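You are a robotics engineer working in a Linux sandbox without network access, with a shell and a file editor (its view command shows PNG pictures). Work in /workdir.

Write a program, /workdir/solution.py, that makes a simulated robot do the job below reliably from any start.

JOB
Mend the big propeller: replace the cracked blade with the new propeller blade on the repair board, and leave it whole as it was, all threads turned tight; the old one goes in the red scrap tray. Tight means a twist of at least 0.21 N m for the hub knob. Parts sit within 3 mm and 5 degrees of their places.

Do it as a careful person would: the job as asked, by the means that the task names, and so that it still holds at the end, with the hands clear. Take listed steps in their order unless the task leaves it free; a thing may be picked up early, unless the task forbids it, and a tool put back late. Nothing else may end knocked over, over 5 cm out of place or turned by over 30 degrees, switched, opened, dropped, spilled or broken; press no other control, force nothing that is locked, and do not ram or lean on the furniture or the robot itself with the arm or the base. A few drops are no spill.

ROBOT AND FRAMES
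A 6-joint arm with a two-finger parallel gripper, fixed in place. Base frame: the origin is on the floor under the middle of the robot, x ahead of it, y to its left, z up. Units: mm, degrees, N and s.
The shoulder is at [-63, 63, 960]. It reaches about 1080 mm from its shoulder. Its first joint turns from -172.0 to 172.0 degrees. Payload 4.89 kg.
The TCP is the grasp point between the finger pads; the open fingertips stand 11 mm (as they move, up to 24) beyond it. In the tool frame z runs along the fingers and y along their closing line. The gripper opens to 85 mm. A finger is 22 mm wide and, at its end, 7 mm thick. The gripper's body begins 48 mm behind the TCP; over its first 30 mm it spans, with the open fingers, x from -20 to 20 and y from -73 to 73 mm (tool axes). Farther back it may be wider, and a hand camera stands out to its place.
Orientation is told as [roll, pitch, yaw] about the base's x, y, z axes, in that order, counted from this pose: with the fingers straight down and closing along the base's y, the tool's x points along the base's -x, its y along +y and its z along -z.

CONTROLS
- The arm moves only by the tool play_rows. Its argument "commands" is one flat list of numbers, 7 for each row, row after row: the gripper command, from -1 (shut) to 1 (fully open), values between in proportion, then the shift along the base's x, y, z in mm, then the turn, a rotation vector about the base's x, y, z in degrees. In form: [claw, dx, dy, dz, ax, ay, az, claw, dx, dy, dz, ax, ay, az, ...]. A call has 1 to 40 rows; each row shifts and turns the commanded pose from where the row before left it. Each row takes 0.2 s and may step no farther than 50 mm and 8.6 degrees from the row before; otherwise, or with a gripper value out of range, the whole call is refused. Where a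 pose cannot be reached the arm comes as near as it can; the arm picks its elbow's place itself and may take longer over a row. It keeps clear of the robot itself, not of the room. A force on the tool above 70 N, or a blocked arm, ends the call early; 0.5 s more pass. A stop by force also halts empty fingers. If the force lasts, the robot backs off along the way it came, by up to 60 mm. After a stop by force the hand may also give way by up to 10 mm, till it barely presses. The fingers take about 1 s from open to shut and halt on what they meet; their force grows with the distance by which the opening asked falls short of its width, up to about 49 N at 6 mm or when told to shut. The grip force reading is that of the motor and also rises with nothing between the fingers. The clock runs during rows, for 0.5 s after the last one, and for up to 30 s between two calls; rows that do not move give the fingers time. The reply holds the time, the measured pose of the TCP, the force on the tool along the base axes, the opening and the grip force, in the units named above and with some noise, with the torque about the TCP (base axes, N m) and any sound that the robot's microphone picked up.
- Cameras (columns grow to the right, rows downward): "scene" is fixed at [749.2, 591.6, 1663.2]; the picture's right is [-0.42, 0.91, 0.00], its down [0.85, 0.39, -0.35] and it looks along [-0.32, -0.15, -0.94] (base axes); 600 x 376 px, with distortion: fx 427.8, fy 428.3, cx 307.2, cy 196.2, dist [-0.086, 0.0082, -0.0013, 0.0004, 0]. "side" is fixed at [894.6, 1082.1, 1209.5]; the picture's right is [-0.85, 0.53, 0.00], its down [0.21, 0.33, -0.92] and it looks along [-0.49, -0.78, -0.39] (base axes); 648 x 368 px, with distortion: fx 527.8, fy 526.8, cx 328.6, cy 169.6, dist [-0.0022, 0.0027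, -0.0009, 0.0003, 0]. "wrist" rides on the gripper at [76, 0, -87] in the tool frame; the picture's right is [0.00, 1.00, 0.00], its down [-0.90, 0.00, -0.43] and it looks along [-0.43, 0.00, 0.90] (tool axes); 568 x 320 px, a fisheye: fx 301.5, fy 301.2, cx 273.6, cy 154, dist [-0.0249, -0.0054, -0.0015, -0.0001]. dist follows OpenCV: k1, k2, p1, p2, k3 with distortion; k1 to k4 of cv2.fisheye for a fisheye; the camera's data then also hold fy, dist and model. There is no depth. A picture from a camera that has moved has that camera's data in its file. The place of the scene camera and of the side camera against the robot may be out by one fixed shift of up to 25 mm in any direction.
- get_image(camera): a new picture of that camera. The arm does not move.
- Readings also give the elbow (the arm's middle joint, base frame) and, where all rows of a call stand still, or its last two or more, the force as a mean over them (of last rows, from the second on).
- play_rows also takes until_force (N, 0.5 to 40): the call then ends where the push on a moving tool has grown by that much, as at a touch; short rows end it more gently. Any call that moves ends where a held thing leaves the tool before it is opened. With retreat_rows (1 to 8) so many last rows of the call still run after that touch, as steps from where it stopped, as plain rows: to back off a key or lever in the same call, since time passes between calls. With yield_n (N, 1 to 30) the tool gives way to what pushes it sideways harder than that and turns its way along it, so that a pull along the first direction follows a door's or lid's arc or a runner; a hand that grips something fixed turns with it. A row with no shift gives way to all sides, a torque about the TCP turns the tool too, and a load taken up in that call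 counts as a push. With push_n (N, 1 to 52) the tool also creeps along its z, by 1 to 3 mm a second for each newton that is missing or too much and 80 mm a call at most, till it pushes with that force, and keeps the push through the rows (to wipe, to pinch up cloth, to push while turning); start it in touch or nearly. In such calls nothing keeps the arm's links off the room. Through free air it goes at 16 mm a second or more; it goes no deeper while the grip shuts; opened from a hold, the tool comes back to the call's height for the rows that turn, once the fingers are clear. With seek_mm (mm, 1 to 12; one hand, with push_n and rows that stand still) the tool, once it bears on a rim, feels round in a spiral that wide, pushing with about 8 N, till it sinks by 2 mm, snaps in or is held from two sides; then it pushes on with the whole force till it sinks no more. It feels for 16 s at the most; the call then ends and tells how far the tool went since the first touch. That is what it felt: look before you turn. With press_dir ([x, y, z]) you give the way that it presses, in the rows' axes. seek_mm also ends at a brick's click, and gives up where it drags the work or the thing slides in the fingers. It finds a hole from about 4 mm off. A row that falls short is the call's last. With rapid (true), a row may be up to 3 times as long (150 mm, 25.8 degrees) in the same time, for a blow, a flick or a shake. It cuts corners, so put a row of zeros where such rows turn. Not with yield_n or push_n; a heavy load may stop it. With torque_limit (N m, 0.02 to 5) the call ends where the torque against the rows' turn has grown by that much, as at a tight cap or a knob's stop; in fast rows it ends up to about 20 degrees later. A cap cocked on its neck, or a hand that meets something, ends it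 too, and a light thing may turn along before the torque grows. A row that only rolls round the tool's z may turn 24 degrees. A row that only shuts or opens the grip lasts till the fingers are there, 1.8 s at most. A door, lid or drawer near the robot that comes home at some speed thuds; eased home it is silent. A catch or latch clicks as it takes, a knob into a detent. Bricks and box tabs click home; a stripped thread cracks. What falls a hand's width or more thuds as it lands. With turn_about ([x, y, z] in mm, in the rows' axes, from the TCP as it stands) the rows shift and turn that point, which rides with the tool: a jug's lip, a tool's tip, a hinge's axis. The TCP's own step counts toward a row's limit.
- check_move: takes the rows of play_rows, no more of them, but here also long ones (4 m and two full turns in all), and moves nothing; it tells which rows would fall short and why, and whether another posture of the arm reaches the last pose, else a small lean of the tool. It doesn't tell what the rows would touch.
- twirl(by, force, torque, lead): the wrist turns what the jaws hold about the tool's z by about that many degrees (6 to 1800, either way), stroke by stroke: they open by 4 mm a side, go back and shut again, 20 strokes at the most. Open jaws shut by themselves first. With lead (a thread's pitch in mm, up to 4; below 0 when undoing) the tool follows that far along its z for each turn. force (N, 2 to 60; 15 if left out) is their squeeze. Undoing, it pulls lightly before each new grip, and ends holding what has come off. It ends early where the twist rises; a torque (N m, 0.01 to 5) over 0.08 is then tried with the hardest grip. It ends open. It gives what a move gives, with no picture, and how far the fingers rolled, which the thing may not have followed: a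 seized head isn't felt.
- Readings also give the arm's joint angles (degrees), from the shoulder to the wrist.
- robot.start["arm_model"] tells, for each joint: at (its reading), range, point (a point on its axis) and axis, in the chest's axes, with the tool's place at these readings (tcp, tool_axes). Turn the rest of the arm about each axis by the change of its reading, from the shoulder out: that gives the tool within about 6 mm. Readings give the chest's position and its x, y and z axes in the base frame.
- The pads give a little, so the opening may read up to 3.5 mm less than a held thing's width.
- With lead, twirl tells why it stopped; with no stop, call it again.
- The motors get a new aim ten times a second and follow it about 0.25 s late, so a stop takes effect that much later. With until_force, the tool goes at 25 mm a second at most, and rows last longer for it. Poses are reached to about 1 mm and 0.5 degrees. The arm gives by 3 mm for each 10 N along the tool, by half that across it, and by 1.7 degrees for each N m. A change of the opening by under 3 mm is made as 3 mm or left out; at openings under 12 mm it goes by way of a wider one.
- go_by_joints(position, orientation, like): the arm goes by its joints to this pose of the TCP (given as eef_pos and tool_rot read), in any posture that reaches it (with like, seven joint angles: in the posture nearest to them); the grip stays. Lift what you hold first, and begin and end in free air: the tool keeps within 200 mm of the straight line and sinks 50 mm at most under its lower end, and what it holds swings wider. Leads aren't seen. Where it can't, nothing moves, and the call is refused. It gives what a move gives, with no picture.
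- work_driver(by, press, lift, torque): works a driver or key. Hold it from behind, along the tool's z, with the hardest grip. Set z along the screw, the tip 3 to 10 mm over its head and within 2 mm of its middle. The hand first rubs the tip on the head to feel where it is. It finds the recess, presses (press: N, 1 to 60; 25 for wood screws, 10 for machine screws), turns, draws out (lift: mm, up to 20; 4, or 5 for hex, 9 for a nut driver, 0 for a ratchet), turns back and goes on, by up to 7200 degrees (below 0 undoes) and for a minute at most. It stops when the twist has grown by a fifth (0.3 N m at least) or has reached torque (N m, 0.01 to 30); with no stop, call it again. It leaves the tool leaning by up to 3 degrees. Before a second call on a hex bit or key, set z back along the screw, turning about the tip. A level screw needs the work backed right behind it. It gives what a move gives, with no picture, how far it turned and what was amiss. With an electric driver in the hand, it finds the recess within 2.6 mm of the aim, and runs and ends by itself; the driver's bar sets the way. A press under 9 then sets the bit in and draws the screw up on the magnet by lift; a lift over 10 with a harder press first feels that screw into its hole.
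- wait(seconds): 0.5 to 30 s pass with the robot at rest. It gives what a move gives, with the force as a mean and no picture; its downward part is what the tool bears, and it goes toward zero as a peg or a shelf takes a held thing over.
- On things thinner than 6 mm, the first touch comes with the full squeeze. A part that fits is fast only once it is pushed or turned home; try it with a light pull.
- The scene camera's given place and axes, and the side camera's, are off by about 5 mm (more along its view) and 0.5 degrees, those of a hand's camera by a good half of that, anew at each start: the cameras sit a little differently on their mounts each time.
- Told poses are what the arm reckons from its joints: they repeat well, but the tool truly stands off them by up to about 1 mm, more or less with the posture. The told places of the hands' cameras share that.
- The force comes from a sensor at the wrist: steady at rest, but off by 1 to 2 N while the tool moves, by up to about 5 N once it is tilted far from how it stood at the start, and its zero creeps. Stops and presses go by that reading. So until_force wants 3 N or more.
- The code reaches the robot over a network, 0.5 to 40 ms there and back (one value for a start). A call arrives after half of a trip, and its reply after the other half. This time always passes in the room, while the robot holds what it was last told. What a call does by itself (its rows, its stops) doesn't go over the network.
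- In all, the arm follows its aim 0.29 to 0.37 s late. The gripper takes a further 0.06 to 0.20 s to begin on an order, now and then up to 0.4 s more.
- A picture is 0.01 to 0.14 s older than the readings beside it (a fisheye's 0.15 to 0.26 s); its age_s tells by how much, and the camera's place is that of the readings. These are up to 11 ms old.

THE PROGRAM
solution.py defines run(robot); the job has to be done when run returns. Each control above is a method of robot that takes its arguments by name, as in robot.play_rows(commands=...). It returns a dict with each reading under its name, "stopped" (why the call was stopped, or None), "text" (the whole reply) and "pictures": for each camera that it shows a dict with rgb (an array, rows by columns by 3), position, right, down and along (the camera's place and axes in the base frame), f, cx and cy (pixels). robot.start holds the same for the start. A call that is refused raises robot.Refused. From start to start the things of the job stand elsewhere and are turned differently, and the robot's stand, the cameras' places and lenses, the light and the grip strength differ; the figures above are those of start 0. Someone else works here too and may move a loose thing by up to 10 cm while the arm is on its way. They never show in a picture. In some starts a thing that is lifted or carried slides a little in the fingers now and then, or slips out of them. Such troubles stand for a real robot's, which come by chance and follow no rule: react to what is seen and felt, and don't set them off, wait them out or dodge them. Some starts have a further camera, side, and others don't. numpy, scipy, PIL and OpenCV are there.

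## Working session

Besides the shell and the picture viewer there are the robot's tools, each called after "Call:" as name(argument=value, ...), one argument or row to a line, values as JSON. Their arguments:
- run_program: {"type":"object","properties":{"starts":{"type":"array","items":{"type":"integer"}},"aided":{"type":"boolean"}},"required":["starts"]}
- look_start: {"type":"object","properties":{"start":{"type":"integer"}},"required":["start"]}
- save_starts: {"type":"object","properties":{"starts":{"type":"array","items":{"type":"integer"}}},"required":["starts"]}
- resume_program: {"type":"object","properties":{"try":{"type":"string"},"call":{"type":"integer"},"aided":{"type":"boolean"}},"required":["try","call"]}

Start 0 reads:
t: 0.0
eef_pos: [181.1, 533.2, 1007.2]
tool_rot: [0.0, 0.0, 0.0]
wrist_force: [0.0, 0.0, 0.0]
moment: [0.0, 0.0, 0.0]
finger_gap: 85.1
grip_force: 0.1
joint angles: [63.0, 8.2, 0.0, 101.4, 109.6, 90.0, 63.0]
elbow: [81.0, 57.1, 1381.0]
chest position: [0.1, 0.1, 959.8]
chest axes: [[1.0, 0.0, 0.0], [0.0, 1.0, 0.0], [0.0, 0.0, 1.0]]
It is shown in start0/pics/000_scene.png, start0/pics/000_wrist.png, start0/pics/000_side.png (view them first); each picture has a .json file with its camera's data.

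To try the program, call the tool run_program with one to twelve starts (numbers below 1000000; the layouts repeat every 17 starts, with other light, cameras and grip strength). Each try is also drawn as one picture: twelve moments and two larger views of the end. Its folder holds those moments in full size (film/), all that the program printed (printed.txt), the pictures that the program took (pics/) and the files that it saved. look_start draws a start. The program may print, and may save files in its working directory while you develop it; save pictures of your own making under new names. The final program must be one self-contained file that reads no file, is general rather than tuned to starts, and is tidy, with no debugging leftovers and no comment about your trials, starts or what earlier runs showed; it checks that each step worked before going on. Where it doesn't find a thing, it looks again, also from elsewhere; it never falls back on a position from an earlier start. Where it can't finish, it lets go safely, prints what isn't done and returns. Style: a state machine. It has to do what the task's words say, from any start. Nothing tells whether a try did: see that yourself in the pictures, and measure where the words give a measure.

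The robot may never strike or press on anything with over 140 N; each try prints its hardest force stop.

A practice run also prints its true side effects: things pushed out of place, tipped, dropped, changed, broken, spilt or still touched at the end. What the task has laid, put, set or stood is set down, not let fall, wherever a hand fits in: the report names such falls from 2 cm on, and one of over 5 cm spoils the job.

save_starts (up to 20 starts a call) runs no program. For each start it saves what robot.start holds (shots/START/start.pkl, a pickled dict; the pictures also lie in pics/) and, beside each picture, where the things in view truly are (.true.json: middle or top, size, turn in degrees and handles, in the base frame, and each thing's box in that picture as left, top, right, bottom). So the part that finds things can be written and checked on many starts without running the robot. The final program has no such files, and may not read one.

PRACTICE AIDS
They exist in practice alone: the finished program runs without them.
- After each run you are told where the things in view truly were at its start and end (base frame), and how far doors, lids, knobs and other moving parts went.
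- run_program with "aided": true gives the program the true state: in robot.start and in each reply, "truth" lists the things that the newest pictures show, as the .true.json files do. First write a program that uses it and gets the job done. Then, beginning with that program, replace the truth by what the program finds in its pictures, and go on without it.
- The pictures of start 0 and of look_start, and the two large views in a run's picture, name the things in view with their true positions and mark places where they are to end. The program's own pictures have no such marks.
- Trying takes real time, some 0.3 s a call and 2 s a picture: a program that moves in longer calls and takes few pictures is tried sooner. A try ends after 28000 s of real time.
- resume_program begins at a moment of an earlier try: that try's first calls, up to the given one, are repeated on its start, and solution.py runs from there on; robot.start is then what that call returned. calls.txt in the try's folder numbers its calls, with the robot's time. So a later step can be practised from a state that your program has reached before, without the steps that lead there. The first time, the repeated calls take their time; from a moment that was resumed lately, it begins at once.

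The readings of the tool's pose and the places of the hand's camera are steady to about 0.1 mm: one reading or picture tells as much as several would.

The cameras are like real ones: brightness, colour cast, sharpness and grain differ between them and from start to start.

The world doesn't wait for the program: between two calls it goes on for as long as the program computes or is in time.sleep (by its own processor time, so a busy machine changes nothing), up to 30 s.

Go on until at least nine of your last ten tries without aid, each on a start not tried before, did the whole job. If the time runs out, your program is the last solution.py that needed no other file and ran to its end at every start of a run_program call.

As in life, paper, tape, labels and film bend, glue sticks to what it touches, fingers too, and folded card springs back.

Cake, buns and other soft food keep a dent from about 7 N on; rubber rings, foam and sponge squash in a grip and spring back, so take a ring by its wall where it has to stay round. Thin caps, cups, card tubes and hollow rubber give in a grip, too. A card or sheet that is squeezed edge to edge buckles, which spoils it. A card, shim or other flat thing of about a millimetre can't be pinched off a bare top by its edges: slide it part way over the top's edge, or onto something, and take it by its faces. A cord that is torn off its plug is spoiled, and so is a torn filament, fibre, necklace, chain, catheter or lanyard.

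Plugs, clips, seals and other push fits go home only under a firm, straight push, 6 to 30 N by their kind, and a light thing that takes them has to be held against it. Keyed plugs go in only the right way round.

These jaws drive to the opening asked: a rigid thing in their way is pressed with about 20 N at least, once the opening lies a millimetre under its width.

```bash
cd /workdir; ls -laR . | head -50; cat start0/pics/*.json; nproc; free -g; python3 -c "import cv2, numpy, scipy; print(cv2.__version__, numpy.__version__, scipy.__version__)"
```

```text
.:
total 16
drwxr-xr-x  4 agent agent 4096 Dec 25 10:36 .
drwxr-xr-x 22 root  root  4096 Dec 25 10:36 ..
drwxr-xr-x  2 agent agent 4096 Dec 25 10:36 pics
drwxr-xr-x  3 agent agent 4096 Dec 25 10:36 start0

./pics:
total 8
drwxr-xr-x 2 agent agent 4096 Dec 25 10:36 .
drwxr-xr-x 4 agent agent 4096 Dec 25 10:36 ..

./start0:
total 12
drwxr-xr-x 3 agent agent 4096 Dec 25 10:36 .
drwxr-xr-x 4 agent agent 4096 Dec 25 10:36 ..
drwxr-xr-x 2 agent agent 4096 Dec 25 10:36 pics

./start0/pics:
total 952
drwxr-xr-x 2 agent agent   4096 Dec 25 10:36 .
drwxr-xr-x 3 agent agent   4096 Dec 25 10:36 ..
-rw-r--r-- 1 agent agent    274 Jan  1  1970 000_scene.json
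-rw-r--r-- 1 agent agent 338084 Jan  1  1970 000_scene.png
-rw-r--r-- 1 agent agent    276 Jan  1  1970 000_side.json
-rw-r--r-- 1 agent agent 348078 Jan  1  1970 000_side.png
-rw-r--r-- 1 agent agent    274 Jan  1  1970 000_wrist.json
-rw-r--r-- 1 agent agent 263764 Jan  1  1970 000_wrist.png
{"position": [749.2, 591.6, 1663.2], "right": [-0.4201, 0.9075, 0.0], "down": [0.8505, 0.3937, -0.3489], "along": [-0.3166, -0.1466, -0.9372], "f": 427.8, "cx": 307.2, "cy": 196.2, "fy": 428.3, "dist": [-0.086, 0.0082, -0.0013, 0.0004, 0], "model": "radial", "age_s": 0.051}{"position": [894.6, 1082.1, 1209.5], "right": [-0.8457, 0.5336, 0.0], "down": [0.2084, 0.3302, -0.9206], "along": [-0.4913, -0.7786, -0.3905], "f": 527.8, "cx": 328.6, "cy": 169.6, "fy": 526.8, "dist": [-0.0022, 0.0027, -0.0009, 0.0003, 0], "model": "radial", "age_s": 0.048}{"position": [104.6, 533.1, 1094.6], "right": [-0.0003, 1.0, -0.0011], "down": [0.9029, 0.0008, 0.4299], "along": [0.4299, -0.0009, -0.9029], "f": 301.5, "cx": 273.6, "cy": 154.0, "fy": 301.2, "dist": [-0.0249, -0.0054, -0.0015, -0.0001], "model": "fisheye", "age_s": 0.175}2
               total        used        free      shared  buff/cache   available
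Mem:               3           0           3           0           0           3
Swap:              0           0           0
4.12.0 2.3.5 1.16.1
```

View /workdir/start0/pics/000_scene.png

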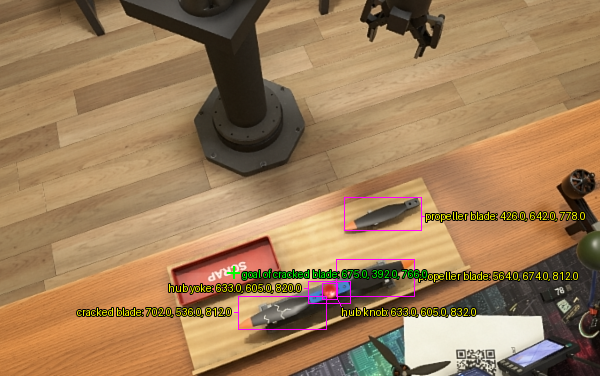

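View /workdir/start0/pics/000_wrist.png

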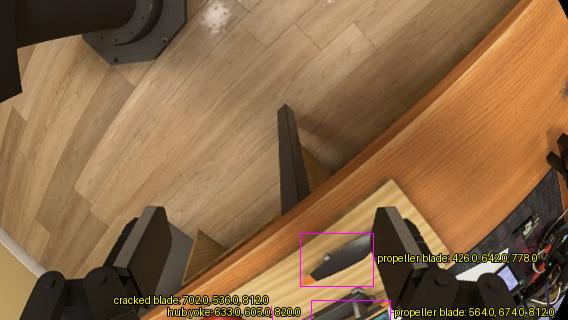

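View /workdir/start0/pics/000_side.png

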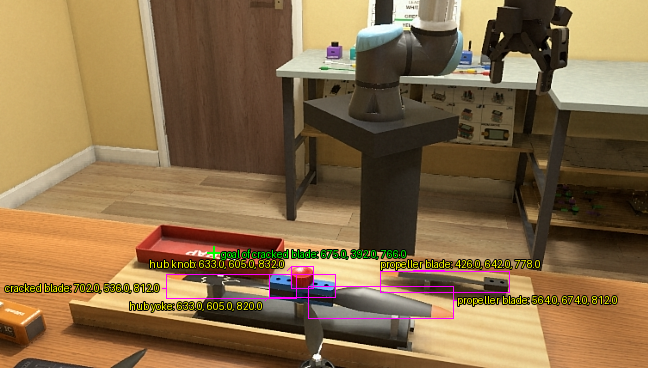

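Call:
save_starts(
  starts=[0,1,2,3,4,5,6,7,8,9,10,11,12,13,14,15,16],
)

```text
shots/0: start.pkl, pics/000_scene.true.json, pics/000_wrist.true.json, pics/000_side.true.json
shots/1: start.pkl, pics/000_scene.true.json, pics/000_wrist.true.json, pics/000_side.true.json
shots/2: start.pkl, pics/000_scene.true.json, pics/000_wrist.true.json, pics/000_side.true.json
shots/3: start.pkl, pics/000_scene.true.json, pics/000_wrist.true.json, pics/000_side.true.json
shots/4: start.pkl, pics/000_scene.true.json, pics/000_wrist.true.json, pics/000_side.true.json
shots/5: start.pkl, pics/000_scene.true.json, pics/000_wrist.true.json, pics/000_side.true.json
shots/6: start.pkl, pics/000_scene.true.json, pics/000_wrist.true.json, pics/000_side.true.json
shots/7: start.pkl, pics/000_scene.true.json, pics/000_wrist.true.json, pics/000_side.true.json
shots/8: start.pkl, pics/000_scene.true.json, pics/000_wrist.true.json, pics/000_side.true.json
shots/9: start.pkl, pics/000_scene.true.json, pics/000_wrist.true.json, pics/000_side.true.json
shots/10: start.pkl, pics/000_scene.true.json, pics/000_wrist.true.json, pics/000_side.true.json
shots/11: start.pkl, pics/000_scene.true.json, pics/000_wrist.true.json, pics/000_side.true.json
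shots/12: start.pkl, pics/000_scene.true.json, pics/000_wrist.true.json, pics/000_side.true.json
shots/13: start.pkl, pics/000_scene.true.json, pics/000_wrist.true.json, pics/000_side.true.json
shots/14: start.pkl, pics/000_scene.true.json, pics/000_wrist.true.json, pics/000_side.true.json
shots/15: start.pkl, pics/000_scene.true.json, pics/000_wrist.true.json, pics/000_side.true.json
shots/16: start.pkl, pics/000_scene.true.json, pics/000_wrist.true.json, pics/000_side.true.json
```

```bash
cd /workdir; ls shots/0 shots/0/pics; cat shots/0/pics/000_scene.true.json; echo; python3 -c "
import pickle
d=pickle.load(open('shots/0/start.pkl','rb'))
for k,v in d.items():
    if k=='pictures':
        for c,p in v.items(): print(c,{a:(b if a!='rgb' else b.shape) for a,b in p.items()})
    else: print(k,v)
"
python3 - <<'E'
import json,pickle
for s in range(17):
    t=json.load(open(f'/workdir/shots/{s}/pics/000_scene.true.json'))
    d=pickle.load(open(f'/workdir/shots/{s}/start.pkl','rb'))
    print(s,d['eef_pos'],d['tool_rot'],d.get('chest position'), {c:(p['position'],p['rgb'].shape) for c,p in d['pictures'].items()})
    for x in (t if isinstance(t,list) else t.get('things',t)): print('   ',x)
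E
```

```text
shots/0:
pics
start.pkl

shots/0/pics:
000_scene.json
000_scene.png
000_scene.true.json
000_side.json
000_side.png
000_side.true.json
000_wrist.json
000_wrist.png
000_wrist.true.json
{"time_s": 0.0, "things": [{"name": "propeller blade", "centre": [564.0, 674.0, 812.0], "size": [177.0, 33.0, 12.0], "yaw": 135.0, "tilt": 0, "foot_top_z": [806.0, 819.0], "box": [336, 259, 414, 296]}, {"name": "propeller blade", "centre": [426.0, 642.0, 778.0], "size": [177.0, 33.0, 12.0], "yaw": -45.0, "tilt": 0, "foot_top_z": [772.0, 785.0], "box": [344, 197, 421, 230]}, {"name": "hub yoke", "centre": [633.0, 605.0, 820.0], "size": [82.0, 18.0, 9.0], "yaw": -45.0, "tilt": 0, "foot_top_z": [816.0, 825.0], "box": [308, 281, 350, 303]}, {"name": "hub knob", "centre": [633.0, 605.0, 832.0], "size": [28.0, 27.0, 15.0], "yaw": -45.0, "tilt": 0, "foot_top_z": [825.0, 840.0], "box": [322, 283, 337, 299]}, {"name": "cracked blade", "centre": [702.0, 536.0, 812.0], "size": [177.0, 33.0, 12.0], "yaw": -45.0, "tilt": 0, "foot_top_z": [806.0, 819.0], "box": [238, 296, 326, 329]}, {"name": "scrap", "top": [675.0, 392.0, 766.0], "size": [209.0, 74.0], "yaw": -45.0}]}
stopped None
text t: 0.0
eef_pos: [181.1, 533.2, 1007.2]
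tool_rot: [0.0, 0.0, 0.0]
wrist_force: [0.0, 0.0, 0.0]
moment: [0.0, 0.0, 0.0]
finger_gap: 85.1
grip_force: 0.1
joint angles: [63.0, 8.2, 0.0, 101.4, 109.6, 90.0, 63.0]
elbow: [81.0, 57.1, 1381.0]
chest position: [0.1, 0.1, 959.8]
chest axes: [[1.0, 0.0, 0.0], [0.0, 1.0, 0.0], [0.0, 0.0, 1.0]]
t 0.0
eef_pos [181.1, 533.2, 1007.2]
tool_rot [0.0, 0.0, 0.0]
wrist_force [0.0, 0.0, 0.0]
moment [0.0, 0.0, 0.0]
finger_gap 85.1
grip_force 0.1
joint angles [63.0, 8.2, 0.0, 101.4, 109.6, 90.0, 63.0]
elbow [81.0, 57.1, 1381.0]
chest position [0.1, 0.1, 959.8]
chest axes [[1.0, 0.0, 0.0], [0.0, 1.0, 0.0], [0.0, 0.0, 1.0]]
scene {'position': array([ 749.2,  591.6, 1663.2]), 'right': array([-0.4201,  0.9075,  0.    ]), 'down': array([ 0.8505,  0.3937, -0.3489]), 'along': array([-0.3166, -0.1466, -0.9372]), 'f': 427.8, 'cx': 307.2, 'cy': 196.2, 'fy': 428.3, 'dist': array([-0.086 ,  0.0082, -0.0013,  0.0004,  0.    ]), 'model': 'radial', 'age_s': 0.051, 'rgb': (376, 600, 3)}
wrist {'position': array([ 104.6,  533.1, 1094.6]), 'right': array([-3.0e-04,  1.0e+00, -1.1e-03]), 'down': array([9.029e-01, 8.000e-04, 4.299e-01]), 'along': array([ 4.299e-01, -9.000e-04, -9.029e-01]), 'f': 301.5, 'cx': 273.6, 'cy': 154.0, 'fy': 301.2, 'dist': array([-0.0249, -0.0054, -0.0015, -0.0001]), 'model': 'fisheye', 'age_s': 0.175, 'rgb': (320, 568, 3)}
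side {'position': array([ 894.6, 1082.1, 1209.5]), 'right': array([-0.8457,  0.5336,  0.    ]), 'down': array([ 0.2084,  0.3302, -0.9206]), 'along': array([-0.4913, -0.7786, -0.3905]), 'f': 527.8, 'cx': 328.6, 'cy': 169.6, 'fy': 526.8, 'dist': array([-0.0022,  0.0027, -0.0009,  0.0003,  0.    ]), 'model': 'radial', 'age_s': 0.048, 'rgb': (368, 648, 3)}
arm_model {'at': [63.02, 8.23, 0.0, 101.36, 109.57, 90.01, 63.02], 'range': [[-170.0, 170.0], [-95.0, 112.0], [0.0, 0.0], [2.0, 164.0], [-66.0, 273.0], [-170.0, 170.0], [-175.0, 175.0]], 'point': [[60.0, 0.0, 0.0], [-63.0, 62.6, 0.0], [-63.0, 62.6, 0.0], [81.3, 57.4, 420.6], [248.9, 386.5, 289.2], [135.7, 444.1, 289.2], [181.1, 533.2, 189.2]], 'axis': [[0.0, 0.0, 1.0], [-0.8912, 0.4536, 0.0], [0.0, 0.0, 0.0], [-0.8912, 0.4536, 0.0], [0.8912, -0.4536, 0.0], [-0.4536, -0.8912, 0.0002], [0.0001, -0.0002, -1.0]], 'slides': [False, False, False, False, False, False, False], 'tcp': [181.1, 533.2, 47.2], 'tool_axes': [[-1.0, 0.0, -0.0001], [0.0, 1.0, -0.0002], [0.0001, -0.0002, -1.0]]}
0 [181.1, 533.2, 1007.2] [0.0, 0.0, 0.0] [0.1, 0.1, 959.8] {'scene': (array([ 749.2,  591.6, 1663.2]), (376, 600, 3)), 'wrist': (array([ 104.6,  533.1, 1094.6]), (320, 568, 3)), 'side': (array([ 894.6, 1082.1, 1209.5]), (368, 648, 3))}
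    {'name': 'propeller blade', 'centre': [564.0, 674.0, 812.0], 'size': [177.0, 33.0, 12.0], 'yaw': 135.0, 'tilt': 0, 'foot_top_z': [806.0, 819.0], 'box': [336, 259, 414, 296]}
    {'name': 'propeller blade', 'centre': [426.0, 642.0, 778.0], 'size': [177.0, 33.0, 12.0], 'yaw': -45.0, 'tilt': 0, 'foot_top_z': [772.0, 785.0], 'box': [344, 197, 421, 230]}
    {'name': 'hub yoke', 'centre': [633.0, 605.0, 820.0], 'size': [82.0, 18.0, 9.0], 'yaw': -45.0, 'tilt': 0, 'foot_top_z': [816.0, 825.0], 'box': [308, 281, 350, 303]}
    {'name': 'hub knob', 'centre': [633.0, 605.0, 832.0], 'size': [28.0, 27.0, 15.0], 'yaw': -45.0, 'tilt': 0, 'foot_top_z': [825.0, 840.0], 'box': [322, 283, 337, 299]}
    {'name': 'cracked blade', 'centre': [702.0, 536.0, 812.0], 'size': [177.0, 33.0, 12.0], 'yaw': -45.0, 'tilt': 0, 'foot_top_z': [806.0, 819.0], 'box': [238, 296, 326, 329]}
    {'name': 'scrap', 'top': [675.0, 392.0, 766.0], 'size': [209.0, 74.0], 'yaw': -45.0}
1 [188.9, 470.9, 1041.2] [0.1, -0.1, 0.0] [0.2, -0.1, 960.2] {'scene': (array([ 653.1,  104. , 1712.7]), (376, 600, 3)), 'wrist': (array([ 112.4,  470.7, 1128.3]), (320, 568, 3)), 'side': (array([1178.1,  -79.2, 1242.1]), (368, 648, 3))}
    {'name': 'propeller blade', 'centre': [670.0, 567.0, 812.0], 'size': [177.0, 33.0, 12.0], 'yaw': 135.0, 'tilt': 0, 'foot_top_z': [806.0, 819.0], 'box': [378, 127, 413, 198]}
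    {'name': 'propeller blade', 'centre': [532.0, 536.0, 778.0], 'size': [177.0, 33.0, 12.0], 'yaw': -45.0, 'tilt': 0, 'foot_top_z': [772.0, 785.0], 'box': [313, 123, 350, 192]}
    {'name': 'hub yoke', 'centre': [739.0, 499.0, 820.0], 'size': [82.0, 18.0, 9.0], 'yaw': -45.0, 'tilt': 0, 'foot_top_z': [816.0, 825.0], 'box': [407, 179, 431, 217]}
    {'name': 'hub knob', 'centre': [739.0, 499.0, 832.0], 'size': [28.0, 27.0, 15.0], 'yaw': -45.0, 'tilt': 0, 'foot_top_z': [825.0, 840.0], 'box': [413, 189, 427, 203]}
    {'name': 'cracked blade', 'centre': [808.0, 430.0, 812.0], 'size': [177.0, 33.0, 12.0], 'yaw': -45.0, 'tilt': 0, 'foot_top_z': [806.0, 819.0], 'box': [415, 205, 460, 282]}
    {'name': 'scrap', 'top': [781.0, 286.0, 766.0], 'size': [209.0, 74.0], 'yaw': -45.0}
2 [536.9, 160.2, 1026.2] [0.2, 0.0, 0.0] [0.2, -0.1, 959.9] {'scene': (array([ 849. ,  445.3, 1658.5]), (376, 600, 3)), 'wrist': (array([ 460.7,  159.9, 1113.7]), (320, 568, 3)), 'side': (array([1063.4, -150.1, 1173.4]), (368, 648, 3))}
    {'name': 'propeller blade', 'centre': [634.0, 603.0, 812.0], 'size': [177.0, 33.0, 12.0], 'yaw': 135.0, 'tilt': 0, 'foot_top_z': [806.0, 819.0], 'box': [372, 242, 426, 287]}
    {'name': 'propeller blade', 'centre': [496.0, 571.0, 778.0], 'size': [177.0, 33.0, 12.0], 'yaw': -45.0, 'tilt': 0, 'foot_top_z': [772.0, 785.0], 'box': [353, 184, 416, 229]}
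    {'name': 'hub yoke', 'centre': [703.0, 534.0, 820.0], 'size': [82.0, 18.0, 9.0], 'yaw': -45.0, 'tilt': 0, 'foot_top_z': [816.0, 825.0], 'box': [340, 277, 377, 306]}
    {'name': 'hub knob', 'centre': [703.0, 534.0, 832.0], 'size': [28.0, 27.0, 15.0], 'yaw': -45.0, 'tilt': 0, 'foot_top_z': [825.0, 840.0], 'box': [352, 283, 366, 297]}
    {'name': 'cracked blade', 'centre': [772.0, 465.0, 812.0], 'size': [177.0, 33.0, 12.0], 'yaw': -45.0, 'tilt': 0, 'foot_top_z': [806.0, 819.0], 'box': [282, 298, 356, 346]}
    {'name': 'scrap', 'top': [746.0, 322.0, 766.0], 'size': [209.0, 74.0], 'yaw': -45.0}
    {'name': 'red scrap tray', 'centre': [746.0, 322.0, 775.0], 'size': [215.0, 80.0, 26.0], 'yaw': -45.0, 'tilt': 0, 'foot_top_z': [762.0, 788.0], 'box': [203, 252, 306, 340]}
    {'name': 'repair board', 'centre': [661.0, 492.0, 767.0], 'size': [600.0, 230.0, 34.0], 'yaw': -45.0, 'tilt': 0, 'foot_top_z': [750.0, 784.0], 'box': [196, 165, 476, 401]}
3 [117.5, 510.0, 1040.0] [0.0, 0.0, 0.0] [-0.1, 0.1, 959.8] {'scene': (array([ 537.7,  340.2, 1815.2]), (376, 600, 3)), 'wrist': (array([  41.5,  510.1, 1128.1]), (320, 568, 3)), 'side': (array([ -54.8, 1019.1, 1158.7]), (368, 648, 3))}
    {'name': 'propeller blade', 'centre': [705.0, 603.0, 812.0], 'size': [177.0, 33.0, 12.0], 'yaw': 135.0, 'tilt': 0, 'foot_top_z': [806.0, 819.0], 'box': [406, 191, 416, 251]}
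    {'name': 'propeller blade', 'centre': [567.0, 571.0, 778.0], 'size': [177.0, 33.0, 12.0], 'yaw': -45.0, 'tilt': 0, 'foot_top_z': [772.0, 785.0], 'box': [364, 163, 376, 222]}
    {'name': 'hub yoke', 'centre': [774.0, 534.0, 820.0], 'size': [82.0, 18.0, 9.0], 'yaw': -45.0, 'tilt': 0, 'foot_top_z': [816.0, 825.0], 'box': [405, 240, 414, 269]}
    {'name': 'hub knob', 'centre': [774.0, 534.0, 832.0], 'size': [28.0, 27.0, 15.0], 'yaw': -45.0, 'tilt': 0, 'foot_top_z': [825.0, 840.0], 'box': [405, 249, 416, 260]}
    {'name': 'cracked blade', 'centre': [843.0, 465.0, 812.0], 'size': [177.0, 33.0, 12.0], 'yaw': -45.0, 'tilt': 0, 'foot_top_z': [806.0, 819.0], 'box': [399, 257, 414, 319]}
    {'name': 'scrap', 'top': [817.0, 322.0, 766.0], 'size': [209.0, 74.0], 'yaw': -45.0}
4 [400.9, 441.8, 1018.8] [0.0, 0.0, 0.0] [-0.0, 0.0, 959.9] {'scene': (array([ 889.1,  280.6, 1642.1]), (376, 600, 3)), 'wrist': (array([ 324.7,  441.6, 1106.1]), (320, 568, 3)), 'side': (array([ 691.2, 1044.2, 1191.1]), (368, 648, 3))}
    {'name': 'propeller blade', 'centre': [635.0, 532.0, 812.0], 'size': [177.0, 33.0, 12.0], 'yaw': 135.0, 'tilt': 0, 'foot_top_z': [806.0, 819.0], 'box': [378, 202, 413, 251]}
    {'name': 'propeller blade', 'centre': [497.0, 500.0, 778.0], 'size': [177.0, 33.0, 12.0], 'yaw': -45.0, 'tilt': 0, 'foot_top_z': [772.0, 785.0], 'box': [344, 158, 387, 213]}
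    {'name': 'hub yoke', 'centre': [704.0, 463.0, 820.0], 'size': [82.0, 18.0, 9.0], 'yaw': -45.0, 'tilt': 0, 'foot_top_z': [816.0, 825.0], 'box': [358, 247, 384, 280]}
    {'name': 'hub knob', 'centre': [704.0, 463.0, 832.0], 'size': [28.0, 27.0, 15.0], 'yaw': -45.0, 'tilt': 0, 'foot_top_z': [825.0, 840.0], 'box': [365, 255, 379, 269]}
    {'name': 'cracked blade', 'centre': [773.0, 394.0, 812.0], 'size': [177.0, 33.0, 12.0], 'yaw': -45.0, 'tilt': 0, 'foot_top_z': [806.0, 819.0], 'box': [321, 276, 364, 335]}
    {'name': 'scrap', 'top': [746.0, 251.0, 766.0], 'size': [209.0, 74.0], 'yaw': -45.0}
    {'name': 'repair board', 'centre': [661.0, 421.0, 767.0], 'size': [600.0, 230.0, 34.0], 'yaw': -45.0, 'tilt': 0, 'foot_top_z': [750.0, 784.0], 'box': [227, 143, 451, 397]}
    {'name': 'propeller stand', 'centre': [704.0, 463.0, 797.0], 'size': [270.0, 50.0, 69.0], 'yaw': -45.0, 'tilt': 0, 'foot_top_z': [762.0, 831.0], 'box': [325, 218, 407, 323]}
5 [342.7, 300.4, 1057.8] [0.0, 0.0, -0.1] [0.1, 0.0, 960.0] {'scene': (array([ 625.9,  363.3, 1716.8]), (376, 600, 3)), 'wrist': (array([ 266.1,  300.5, 1144.8]), (320, 568, 3)), 'side': (array([ 632. , -302.1, 1179.1]), (368, 648, 3))}
    {'name': 'propeller blade', 'centre': [635.0, 674.0, 812.0], 'size': [177.0, 33.0, 12.0], 'yaw': 135.0, 'tilt': 0, 'foot_top_z': [806.0, 819.0], 'box': [344, 85, 378, 163]}
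    {'name': 'propeller blade', 'centre': [497.0, 642.0, 778.0], 'size': [177.0, 33.0, 12.0], 'yaw': -45.0, 'tilt': 0, 'foot_top_z': [772.0, 785.0], 'box': [275, 80, 313, 156]}
    {'name': 'hub yoke', 'centre': [704.0, 605.0, 820.0], 'size': [82.0, 18.0, 9.0], 'yaw': -45.0, 'tilt': 0, 'foot_top_z': [816.0, 825.0], 'box': [371, 143, 397, 183]}
    {'name': 'hub knob', 'centre': [704.0, 605.0, 832.0], 'size': [28.0, 27.0, 15.0], 'yaw': -45.0, 'tilt': 0, 'foot_top_z': [825.0, 840.0], 'box': [378, 155, 393, 170]}
    {'name': 'cracked blade', 'centre': [773.0, 536.0, 812.0], 'size': [177.0, 33.0, 12.0], 'yaw': -45.0, 'tilt': 0, 'foot_top_z': [806.0, 819.0], 'box': [381, 171, 424, 249]}
    {'name': 'scrap', 'top': [746.0, 392.0, 766.0], 'size': [209.0, 74.0], 'yaw': -45.0}
6 [611.6, 32.9, 1046.9] [0.0, 0.0, 0.0] [0.0, -0.0, 959.9] {'scene': (array([ 803.4,  492.4, 1665. ]), (376, 600, 3)), 'wrist': (array([ 535.4,   32.8, 1134.2]), (320, 568, 3)), 'side': (array([ 101.6,  973.6, 1091.3]), (368, 648, 3))}
    {'name': 'propeller blade', 'centre': [599.0, 568.0, 812.0], 'size': [177.0, 33.0, 12.0], 'yaw': 135.0, 'tilt': 0, 'foot_top_z': [806.0, 819.0], 'box': [336, 257, 413, 296]}
    {'name': 'propeller blade', 'centre': [461.0, 536.0, 778.0], 'size': [177.0, 33.0, 12.0], 'yaw': -45.0, 'tilt': 0, 'foot_top_z': [772.0, 785.0], 'box': [341, 195, 416, 231]}
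    {'name': 'hub yoke', 'centre': [668.0, 499.0, 820.0], 'size': [82.0, 18.0, 9.0], 'yaw': -45.0, 'tilt': 0, 'foot_top_z': [816.0, 825.0], 'box': [309, 281, 350, 306]}
    {'name': 'hub knob', 'centre': [668.0, 499.0, 832.0], 'size': [28.0, 27.0, 15.0], 'yaw': -45.0, 'tilt': 0, 'foot_top_z': [825.0, 840.0], 'box': [322, 285, 337, 301]}
    {'name': 'cracked blade', 'centre': [737.0, 430.0, 812.0], 'size': [177.0, 33.0, 12.0], 'yaw': -45.0, 'tilt': 0, 'foot_top_z': [806.0, 819.0], 'box': [240, 297, 325, 334]}
    {'name': 'scrap', 'top': [711.0, 287.0, 766.0], 'size': [209.0, 74.0], 'yaw': -45.0}
    {'name': 'red scrap tray', 'centre': [711.0, 287.0, 775.0], 'size': [215.0, 80.0, 26.0], 'yaw': -45.0, 'tilt': 0, 'foot_top_z': [762.0, 788.0], 'box': [170, 239, 281, 315]}
7 [532.7, 31.6, 1090.3] [0.0, -0.1, 0.0] [0.1, 0.0, 959.9] {'scene': (array([ 293.6,  175.3, 1718. ]), (376, 600, 3)), 'wrist': (array([ 456.2,   31.6, 1177.8]), (320, 568, 3)), 'side': (array([1057.5, -152.5, 1184.4]), (368, 648, 3))}
    {'name': 'propeller blade', 'centre': [564.0, 674.0, 812.0], 'size': [177.0, 33.0, 12.0], 'yaw': 135.0, 'tilt': 0, 'foot_top_z': [806.0, 819.0], 'box': [241, 150, 318, 170]}
    {'name': 'propeller blade', 'centre': [426.0, 642.0, 778.0], 'size': [177.0, 33.0, 12.0], 'yaw': -45.0, 'tilt': 0, 'foot_top_z': [772.0, 785.0], 'box': [194, 193, 273, 216]}
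    {'name': 'hub yoke', 'centre': [633.0, 605.0, 820.0], 'size': [82.0, 18.0, 9.0], 'yaw': -45.0, 'tilt': 0, 'foot_top_z': [816.0, 825.0], 'box': [304, 157, 341, 172]}
    {'name': 'hub knob', 'centre': [633.0, 605.0, 832.0], 'size': [28.0, 27.0, 15.0], 'yaw': -45.0, 'tilt': 0, 'foot_top_z': [825.0, 840.0], 'box': [316, 154, 329, 168]}
    {'name': 'cracked blade', 'centre': [702.0, 536.0, 812.0], 'size': [177.0, 33.0, 12.0], 'yaw': -45.0, 'tilt': 0, 'foot_top_z': [806.0, 819.0], 'box': [326, 165, 406, 186]}
    {'name': 'scrap', 'top': [675.0, 393.0, 766.0], 'size': [209.0, 74.0], 'yaw': -45.0}
8 [523.9, 373.5, 1079.2] [0.0, -0.1, 0.1] [-0.0, -0.0, 960.2] {'scene': (array([ 601.3,  518.7, 1690.3]), (376, 600, 3)), 'wrist': (array([ 447.2,  373.3, 1166.6]), (320, 568, 3)), 'side': (array([1587.1,   15.7, 1372.5]), (368, 648, 3))}
    {'name': 'propeller blade', 'centre': [670.0, 567.0, 812.0], 'size': [177.0, 33.0, 12.0], 'yaw': 135.0, 'tilt': 0, 'foot_top_z': [806.0, 819.0], 'box': [250, 295, 330, 348]}
    {'name': 'propeller blade', 'centre': [532.0, 536.0, 778.0], 'size': [177.0, 33.0, 12.0], 'yaw': -45.0, 'tilt': 0, 'foot_top_z': [772.0, 785.0], 'box': [312, 262, 394, 313]}
    {'name': 'hub yoke', 'centre': [739.0, 499.0, 820.0], 'size': [82.0, 18.0, 9.0], 'yaw': -45.0, 'tilt': 0, 'foot_top_z': [816.0, 825.0], 'box': [220, 281, 263, 311]}
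    {'name': 'hub knob', 'centre': [739.0, 499.0, 832.0], 'size': [28.0, 27.0, 15.0], 'yaw': -45.0, 'tilt': 0, 'foot_top_z': [825.0, 840.0], 'box': [233, 288, 248, 304]}
    {'name': 'cracked blade', 'centre': [808.0, 430.0, 812.0], 'size': [177.0, 33.0, 12.0], 'yaw': -45.0, 'tilt': 0, 'foot_top_z': [806.0, 819.0], 'box': [160, 245, 239, 288]}
    {'name': 'scrap', 'top': [781.0, 286.0, 766.0], 'size': [209.0, 74.0], 'yaw': -45.0}
    {'name': 'repair board', 'centre': [697.0, 456.0, 767.0], 'size': [600.0, 230.0, 34.0], 'yaw': -45.0, 'tilt': 0, 'foot_top_z': [750.0, 784.0], 'box': [103, 149, 420, 400]}
    {'name': 'propeller stand', 'centre': [739.0, 499.0, 797.0], 'size': [270.0, 50.0, 69.0], 'yaw': -45.0, 'tilt': 0, 'foot_top_z': [762.0, 831.0], 'box': [180, 250, 311, 342]}
    {'name': 'red scrap tray', 'centre': [781.0, 286.0, 775.0], 'size': [215.0, 80.0, 26.0], 'yaw': -45.0, 'tilt': 0, 'foot_top_z': [762.0, 788.0], 'box': [144, 155, 254, 241]}
9 [247.4, 531.0, 1056.0] [-0.1, 0.1, 0.0] [0.1, -0.2, 960.0] {'scene': (array([ 798.3,  349.5, 1692. ]), (376, 600, 3)), 'wrist': (array([ 171.3,  531.2, 1143.7]), (320, 568, 3)), 'side': (array([1212.5,  -11.3, 1052.4]), (368, 648, 3))}
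    {'name': 'propeller blade', 'centre': [635.0, 603.0, 812.0], 'size': [177.0, 33.0, 12.0], 'yaw': 135.0, 'tilt': 0, 'foot_top_z': [806.0, 819.0], 'box': [382, 207, 418, 259]}
    {'name': 'propeller blade', 'centre': [497.0, 571.0, 778.0], 'size': [177.0, 33.0, 12.0], 'yaw': -45.0, 'tilt': 0, 'foot_top_z': [772.0, 785.0], 'box': [355, 165, 392, 218]}
    {'name': 'hub yoke', 'centre': [704.0, 534.0, 820.0], 'size': [82.0, 18.0, 9.0], 'yaw': -45.0, 'tilt': 0, 'foot_top_z': [816.0, 825.0], 'box': [370, 252, 394, 284]}
    {'name': 'hub knob', 'centre': [704.0, 534.0, 832.0], 'size': [28.0, 27.0, 15.0], 'yaw': -45.0, 'tilt': 0, 'foot_top_z': [825.0, 840.0], 'box': [376, 260, 389, 273]}
    {'name': 'cracked blade', 'centre': [773.0, 465.0, 812.0], 'size': [177.0, 33.0, 12.0], 'yaw': -45.0, 'tilt': 0, 'foot_top_z': [806.0, 819.0], 'box': [339, 270, 376, 336]}
    {'name': 'scrap', 'top': [746.0, 322.0, 766.0], 'size': [209.0, 74.0], 'yaw': -45.0}
    {'name': 'propeller nut', 'centre': [291.0, 923.0, 907.0], 'size': [13.0, 11.0, 8.0], 'yaw': -45.0, 'tilt': 0, 'foot_top_z': [903.0, 911.0]}
    {'name': 'aisle side heavy motor', 'centre': [291.0, 923.0, 860.0], 'handles': [[291.0, 923.0, 852.0]], 'moves': 'turns', 'axis': [0.0, 0.0, 1.0], 'pivot': [291.0, 923.0, 842.0], 'now': 0.0, 'shut_open': [0.0, 360.0], 'box': [468, 79, 493, 103]}
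10 [558.6, -52.5, 1090.9] [-0.1, -0.1, 0.2] [0.1, -0.0, 959.9] {'scene': (array([ 497. ,  121.9, 1746.1]), (376, 600, 3)), 'wrist': (array([ 482.3,  -52.5, 1178.1]), (320, 568, 3)), 'side': (array([1028.8, -357.1, 1102.9]), (368, 648, 3))}
    {'name': 'propeller blade', 'centre': [705.0, 603.0, 812.0], 'size': [177.0, 33.0, 12.0], 'yaw': 135.0, 'tilt': 0, 'foot_top_z': [806.0, 819.0], 'box': [293, 127, 366, 160]}
    {'name': 'propeller blade', 'centre': [567.0, 571.0, 778.0], 'size': [177.0, 33.0, 12.0], 'yaw': -45.0, 'tilt': 0, 'foot_top_z': [772.0, 785.0], 'box': [240, 161, 313, 197]}
    {'name': 'hub yoke', 'centre': [774.0, 534.0, 820.0], 'size': [82.0, 18.0, 9.0], 'yaw': -45.0, 'tilt': 0, 'foot_top_z': [816.0, 825.0], 'box': [353, 146, 390, 167]}
    {'name': 'hub knob', 'centre': [774.0, 534.0, 832.0], 'size': [28.0, 27.0, 15.0], 'yaw': -45.0, 'tilt': 0, 'foot_top_z': [825.0, 840.0], 'box': [365, 146, 379, 160]}
    {'name': 'cracked blade', 'centre': [843.0, 465.0, 812.0], 'size': [177.0, 33.0, 12.0], 'yaw': -45.0, 'tilt': 0, 'foot_top_z': [806.0, 819.0], 'box': [374, 161, 451, 193]}
    {'name': 'scrap', 'top': [817.0, 322.0, 766.0], 'size': [209.0, 74.0], 'yaw': -45.0}
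11 [378.5, 340.9, 1029.9] [0.0, 0.1, 0.0] [0.1, -0.0, 960.0] {'scene': (array([ 760.9,  446.9, 1677.1]), (376, 600, 3)), 'wrist': (array([ 302.1,  340.9, 1117.6]), (320, 568, 3)), 'side': (array([ 834. , 1018.9, 1159.9]), (368, 648, 3))}
    {'name': 'propeller blade', 'centre': [635.0, 532.0, 812.0], 'size': [177.0, 33.0, 12.0], 'yaw': 135.0, 'tilt': 0, 'foot_top_z': [806.0, 819.0], 'box': [344, 259, 420, 293]}
    {'name': 'propeller blade', 'centre': [497.0, 500.0, 778.0], 'size': [177.0, 33.0, 12.0], 'yaw': -45.0, 'tilt': 0, 'foot_top_z': [772.0, 785.0], 'box': [350, 194, 429, 226]}
    {'name': 'hub yoke', 'centre': [704.0, 463.0, 820.0], 'size': [82.0, 18.0, 9.0], 'yaw': -45.0, 'tilt': 0, 'foot_top_z': [816.0, 825.0], 'box': [313, 280, 354, 302]}
    {'name': 'hub knob', 'centre': [704.0, 463.0, 832.0], 'size': [28.0, 27.0, 15.0], 'yaw': -45.0, 'tilt': 0, 'foot_top_z': [825.0, 840.0], 'box': [327, 283, 341, 298]}
    {'name': 'cracked blade', 'centre': [773.0, 394.0, 812.0], 'size': [177.0, 33.0, 12.0], 'yaw': -45.0, 'tilt': 0, 'foot_top_z': [806.0, 819.0], 'box': [243, 294, 325, 324]}
    {'name': 'scrap', 'top': [746.0, 251.0, 766.0], 'size': [209.0, 74.0], 'yaw': -45.0}
    {'name': 'repair board', 'centre': [661.0, 421.0, 767.0], 'size': [600.0, 230.0, 34.0], 'yaw': -45.0, 'tilt': 0, 'foot_top_z': [750.0, 784.0], 'box': [172, 173, 477, 368]}
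    {'name': 'propeller stand', 'centre': [704.0, 463.0, 797.0], 'size': [270.0, 50.0, 69.0], 'yaw': -45.0, 'tilt': 0, 'foot_top_z': [762.0, 831.0], 'box': [266, 260, 398, 326]}
12 [183.9, 558.0, 1094.0] [0.0, 0.0, 0.0] [-0.0, 0.1, 959.9] {'scene': (array([ 712.7,  470.4, 1752.3]), (376, 600, 3)), 'wrist': (array([ 107.4,  558.3, 1181.5]), (320, 568, 3)), 'side': (array([1155.8,  -39.3, 1130.8]), (368, 648, 3))}
    {'name': 'propeller blade', 'centre': [635.0, 674.0, 812.0], 'size': [177.0, 33.0, 12.0], 'yaw': 135.0, 'tilt': 0, 'foot_top_z': [806.0, 819.0], 'box': [366, 245, 413, 283]}
    {'name': 'propeller blade', 'centre': [497.0, 642.0, 778.0], 'size': [177.0, 33.0, 12.0], 'yaw': -45.0, 'tilt': 0, 'foot_top_z': [772.0, 785.0], 'box': [353, 196, 402, 237]}
    {'name': 'hub yoke', 'centre': [704.0, 605.0, 820.0], 'size': [82.0, 18.0, 9.0], 'yaw': -45.0, 'tilt': 0, 'foot_top_z': [816.0, 825.0], 'box': [347, 278, 376, 303]}
    {'name': 'hub knob', 'centre': [704.0, 605.0, 832.0], 'size': [28.0, 27.0, 15.0], 'yaw': -45.0, 'tilt': 0, 'foot_top_z': [825.0, 840.0], 'box': [356, 285, 368, 296]}
    {'name': 'cracked blade', 'centre': [773.0, 536.0, 812.0], 'size': [177.0, 33.0, 12.0], 'yaw': -45.0, 'tilt': 0, 'foot_top_z': [806.0, 819.0], 'box': [304, 291, 355, 338]}
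    {'name': 'scrap', 'top': [746.0, 392.0, 766.0], 'size': [209.0, 74.0], 'yaw': -45.0}
13 [172.2, 547.6, 1072.4] [0.0, 0.0, -0.1] [-0.2, -0.0, 960.0] {'scene': (array([ 436.9,  385.5, 1754.6]), (376, 600, 3)), 'wrist': (array([  95.8,  547.6, 1160.2]), (320, 568, 3)), 'side': (array([ -18.9, 1006.9, 1108.1]), (368, 648, 3))}
    {'name': 'propeller blade', 'centre': [599.0, 567.0, 812.0], 'size': [177.0, 33.0, 12.0], 'yaw': 135.0, 'tilt': 0, 'foot_top_z': [806.0, 819.0], 'box': [294, 119, 364, 144]}
    {'name': 'propeller blade', 'centre': [461.0, 536.0, 778.0], 'size': [177.0, 33.0, 12.0], 'yaw': -45.0, 'tilt': 0, 'foot_top_z': [772.0, 785.0], 'box': [250, 157, 321, 184]}
    {'name': 'hub yoke', 'centre': [668.0, 499.0, 820.0], 'size': [82.0, 18.0, 9.0], 'yaw': -45.0, 'tilt': 0, 'foot_top_z': [816.0, 825.0], 'box': [352, 131, 387, 149]}
    {'name': 'hub knob', 'centre': [668.0, 499.0, 832.0], 'size': [28.0, 27.0, 15.0], 'yaw': -45.0, 'tilt': 0, 'foot_top_z': [825.0, 840.0], 'box': [364, 132, 376, 145]}
    {'name': 'cracked blade', 'centre': [737.0, 430.0, 812.0], 'size': [177.0, 33.0, 12.0], 'yaw': -45.0, 'tilt': 0, 'foot_top_z': [806.0, 819.0], 'box': [371, 142, 443, 165]}
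    {'name': 'scrap', 'top': [711.0, 286.0, 766.0], 'size': [209.0, 74.0], 'yaw': -45.0}
    {'name': 'propeller nut', 'centre': [256.0, 888.0, 907.0], 'size': [13.0, 11.0, 8.0], 'yaw': -45.0, 'tilt': 0, 'foot_top_z': [903.0, 911.0], 'box': [124, 66, 130, 72]}
    {'name': 'aisle side heavy motor', 'centre': [256.0, 888.0, 860.0], 'handles': [[256.0, 888.0, 852.0]], 'moves': 'turns', 'axis': [0.0, 0.0, 1.0], 'pivot': [256.0, 888.0, 842.0], 'now': 0.0, 'shut_open': [0.0, 360.0], 'box': [120, 63, 150, 91]}
14 [228.0, 542.3, 1086.5] [0.0, 0.1, 0.1] [0.1, -0.1, 960.0] {'scene': (array([ 525.5,  255.6, 1711.1]), (376, 600, 3)), 'wrist': (array([ 151.7,  542.5, 1173.9]), (320, 568, 3)), 'side': (array([ 983.4, 1114.3, 1200.8]), (368, 648, 3))}
    {'name': 'propeller blade', 'centre': [635.0, 674.0, 812.0], 'size': [177.0, 33.0, 12.0], 'yaw': 135.0, 'tilt': 0, 'foot_top_z': [806.0, 819.0], 'box': [319, 83, 381, 138]}
    {'name': 'propeller blade', 'centre': [497.0, 642.0, 778.0], 'size': [177.0, 33.0, 12.0], 'yaw': -45.0, 'tilt': 0, 'foot_top_z': [772.0, 785.0], 'box': [254, 103, 318, 159]}
    {'name': 'hub yoke', 'centre': [704.0, 605.0, 820.0], 'size': [82.0, 18.0, 9.0], 'yaw': -45.0, 'tilt': 0, 'foot_top_z': [816.0, 825.0], 'box': [370, 120, 405, 151]}
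    {'name': 'hub knob', 'centre': [704.0, 605.0, 832.0], 'size': [28.0, 27.0, 15.0], 'yaw': -45.0, 'tilt': 0, 'foot_top_z': [825.0, 840.0], 'box': [381, 126, 396, 141]}
    {'name': 'cracked blade', 'centre': [773.0, 536.0, 812.0], 'size': [177.0, 33.0, 12.0], 'yaw': -45.0, 'tilt': 0, 'foot_top_z': [806.0, 819.0], 'box': [387, 142, 458, 198]}
    {'name': 'scrap', 'top': [746.0, 392.0, 766.0], 'size': [209.0, 74.0], 'yaw': -45.0}
15 [179.2, 603.2, 1082.9] [0.0, 0.0, 0.0] [0.1, -0.1, 959.9] {'scene': (array([ 492.8,  559.3, 1761.5]), (376, 600, 3)), 'wrist': (array([ 102.6,  603.4, 1170.2]), (320, 568, 3)), 'side': (array([ 822.5, -261. , 1279.1]), (368, 648, 3))}
    {'name': 'propeller blade', 'centre': [599.0, 567.0, 812.0], 'size': [177.0, 33.0, 12.0], 'yaw': 135.0, 'tilt': 0, 'foot_top_z': [806.0, 819.0], 'box': [232, 270, 292, 340]}
    {'name': 'propeller blade', 'centre': [461.0, 536.0, 778.0], 'size': [177.0, 33.0, 12.0], 'yaw': -45.0, 'tilt': 0, 'foot_top_z': [772.0, 785.0], 'box': [297, 257, 364, 325]}
    {'name': 'hub yoke', 'centre': [668.0, 499.0, 820.0], 'size': [82.0, 18.0, 9.0], 'yaw': -45.0, 'tilt': 0, 'foot_top_z': [816.0, 825.0], 'box': [206, 251, 240, 287]}
    {'name': 'hub knob', 'centre': [668.0, 499.0, 832.0], 'size': [28.0, 27.0, 15.0], 'yaw': -45.0, 'tilt': 0, 'foot_top_z': [825.0, 840.0], 'box': [214, 261, 230, 276]}
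    {'name': 'cracked blade', 'centre': [737.0, 430.0, 812.0], 'size': [177.0, 33.0, 12.0], 'yaw': -45.0, 'tilt': 0, 'foot_top_z': [806.0, 819.0], 'box': [162, 202, 219, 257]}
    {'name': 'scrap', 'top': [711.0, 286.0, 766.0], 'size': [209.0, 74.0], 'yaw': -45.0}
    {'name': 'propeller nut', 'centre': [256.0, 888.0, 907.0], 'size': [13.0, 11.0, 8.0], 'yaw': -45.0, 'tilt': 0, 'foot_top_z': [903.0, 911.0]}
    {'name': 'aisle side heavy motor', 'centre': [256.0, 888.0, 860.0], 'handles': [[256.0, 888.0, 852.0]], 'moves': 'turns', 'axis': [0.0, 0.0, 1.0], 'pivot': [256.0, 888.0, 842.0], 'now': 0.0, 'shut_open': [0.0, 360.0]}
16 [291.0, 511.1, 1018.1] [0.0, 0.0, 0.1] [0.0, 0.0, 959.8] {'scene': (array([ 515.6,  441.9, 1708.1]), (376, 600, 3)), 'wrist': (array([ 214.8,  510.9, 1104.4]), (320, 568, 3)), 'side': (array([1209.2,   45.8, 1154.4]), (368, 648, 3))}
    {'name': 'propeller blade', 'centre': [599.0, 568.0, 812.0], 'size': [177.0, 33.0, 12.0], 'yaw': 135.0, 'tilt': 0, 'foot_top_z': [806.0, 819.0], 'box': [250, 280, 327, 330]}
    {'name': 'propeller blade', 'centre': [461.0, 536.0, 778.0], 'size': [177.0, 33.0, 12.0], 'yaw': -45.0, 'tilt': 0, 'foot_top_z': [772.0, 785.0], 'box': [311, 249, 388, 298]}
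    {'name': 'hub yoke', 'centre': [668.0, 499.0, 820.0], 'size': [82.0, 18.0, 9.0], 'yaw': -45.0, 'tilt': 0, 'foot_top_z': [816.0, 825.0], 'box': [224, 267, 263, 296]}
    {'name': 'hub knob', 'centre': [668.0, 499.0, 832.0], 'size': [28.0, 27.0, 15.0], 'yaw': -45.0, 'tilt': 0, 'foot_top_z': [825.0, 840.0], 'box': [235, 275, 250, 290]}
    {'name': 'cracked blade', 'centre': [737.0, 430.0, 812.0], 'size': [177.0, 33.0, 12.0], 'yaw': -45.0, 'tilt': 0, 'foot_top_z': [806.0, 819.0], 'box': [165, 232, 242, 275]}
    {'name': 'scrap', 'top': [711.0, 287.0, 766.0], 'size': [209.0, 74.0], 'yaw': -45.0}
    {'name': 'propeller nut', 'centre': [255.0, 888.0, 907.0], 'size': [13.0, 11.0, 8.0], 'yaw': -45.0, 'tilt': 0, 'foot_top_z': [903.0, 911.0]}
    {'name': 'aisle side heavy motor', 'centre': [255.0, 888.0, 860.0], 'handles': [[255.0, 888.0, 852.0]], 'moves': 'turns', 'axis': [0.0, 0.0, 1.0], 'pivot': [255.0, 888.0, 842.0], 'now': 0.0, 'shut_open': [0.0, 360.0]}
    {'name': 'repair board', 'centre': [626.0, 456.0, 767.0], 'size': [600.0, 230.0, 34.0], 'yaw': -45.0, 'tilt': 0, 'foot_top_z': [750.0, 784.0], 'box': [110, 136, 413, 378]}
    {'name': 'propeller stand', 'centre': [668.0, 499.0, 797.0], 'size': [270.0, 50.0, 69.0], 'yaw': -45.0, 'tilt': 0, 'foot_top_z': [762.0, 831.0], 'box': [185, 236, 309, 323]}
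```

```bash
cd /workdir; mkdir -p v; python3 - <<'E'
import json,pickle,cv2,numpy as np
tiles=[]
for s in [0,1,3,8,9,15]:
    d=pickle.load(open(f'/workdir/shots/{s}/start.pkl','rb'))
    t=json.load(open(f'/workdir/shots/{s}/pics/000_side.true.json'))
    b=[x for x in t['things'] if x['name']=='hub knob']
    im=d['pictures']['side']['rgb'][:,:,::-1]
    if b and 'box' in b[0]:
        b=b[0]['box']; cx=(b[0]+b[2])//2; cy=(b[1]+b[3])//2
    else: cx,cy=324,184
    im=cv2.copyMakeBorder(im,200,200,250,250,0)
    c=im[cy+200-70:cy+200+70,cx+250-170:cx+250+170]
    tiles.append(cv2.resize(c,None,fx=2.4,fy=2.4,interpolation=cv2.INTER_CUBIC))
cv2.imwrite('v/a.png',np.vstack([np.hstack(tiles[i:i+2]) for i in (0,2,4)]))
E
```

```text
(no output)
```

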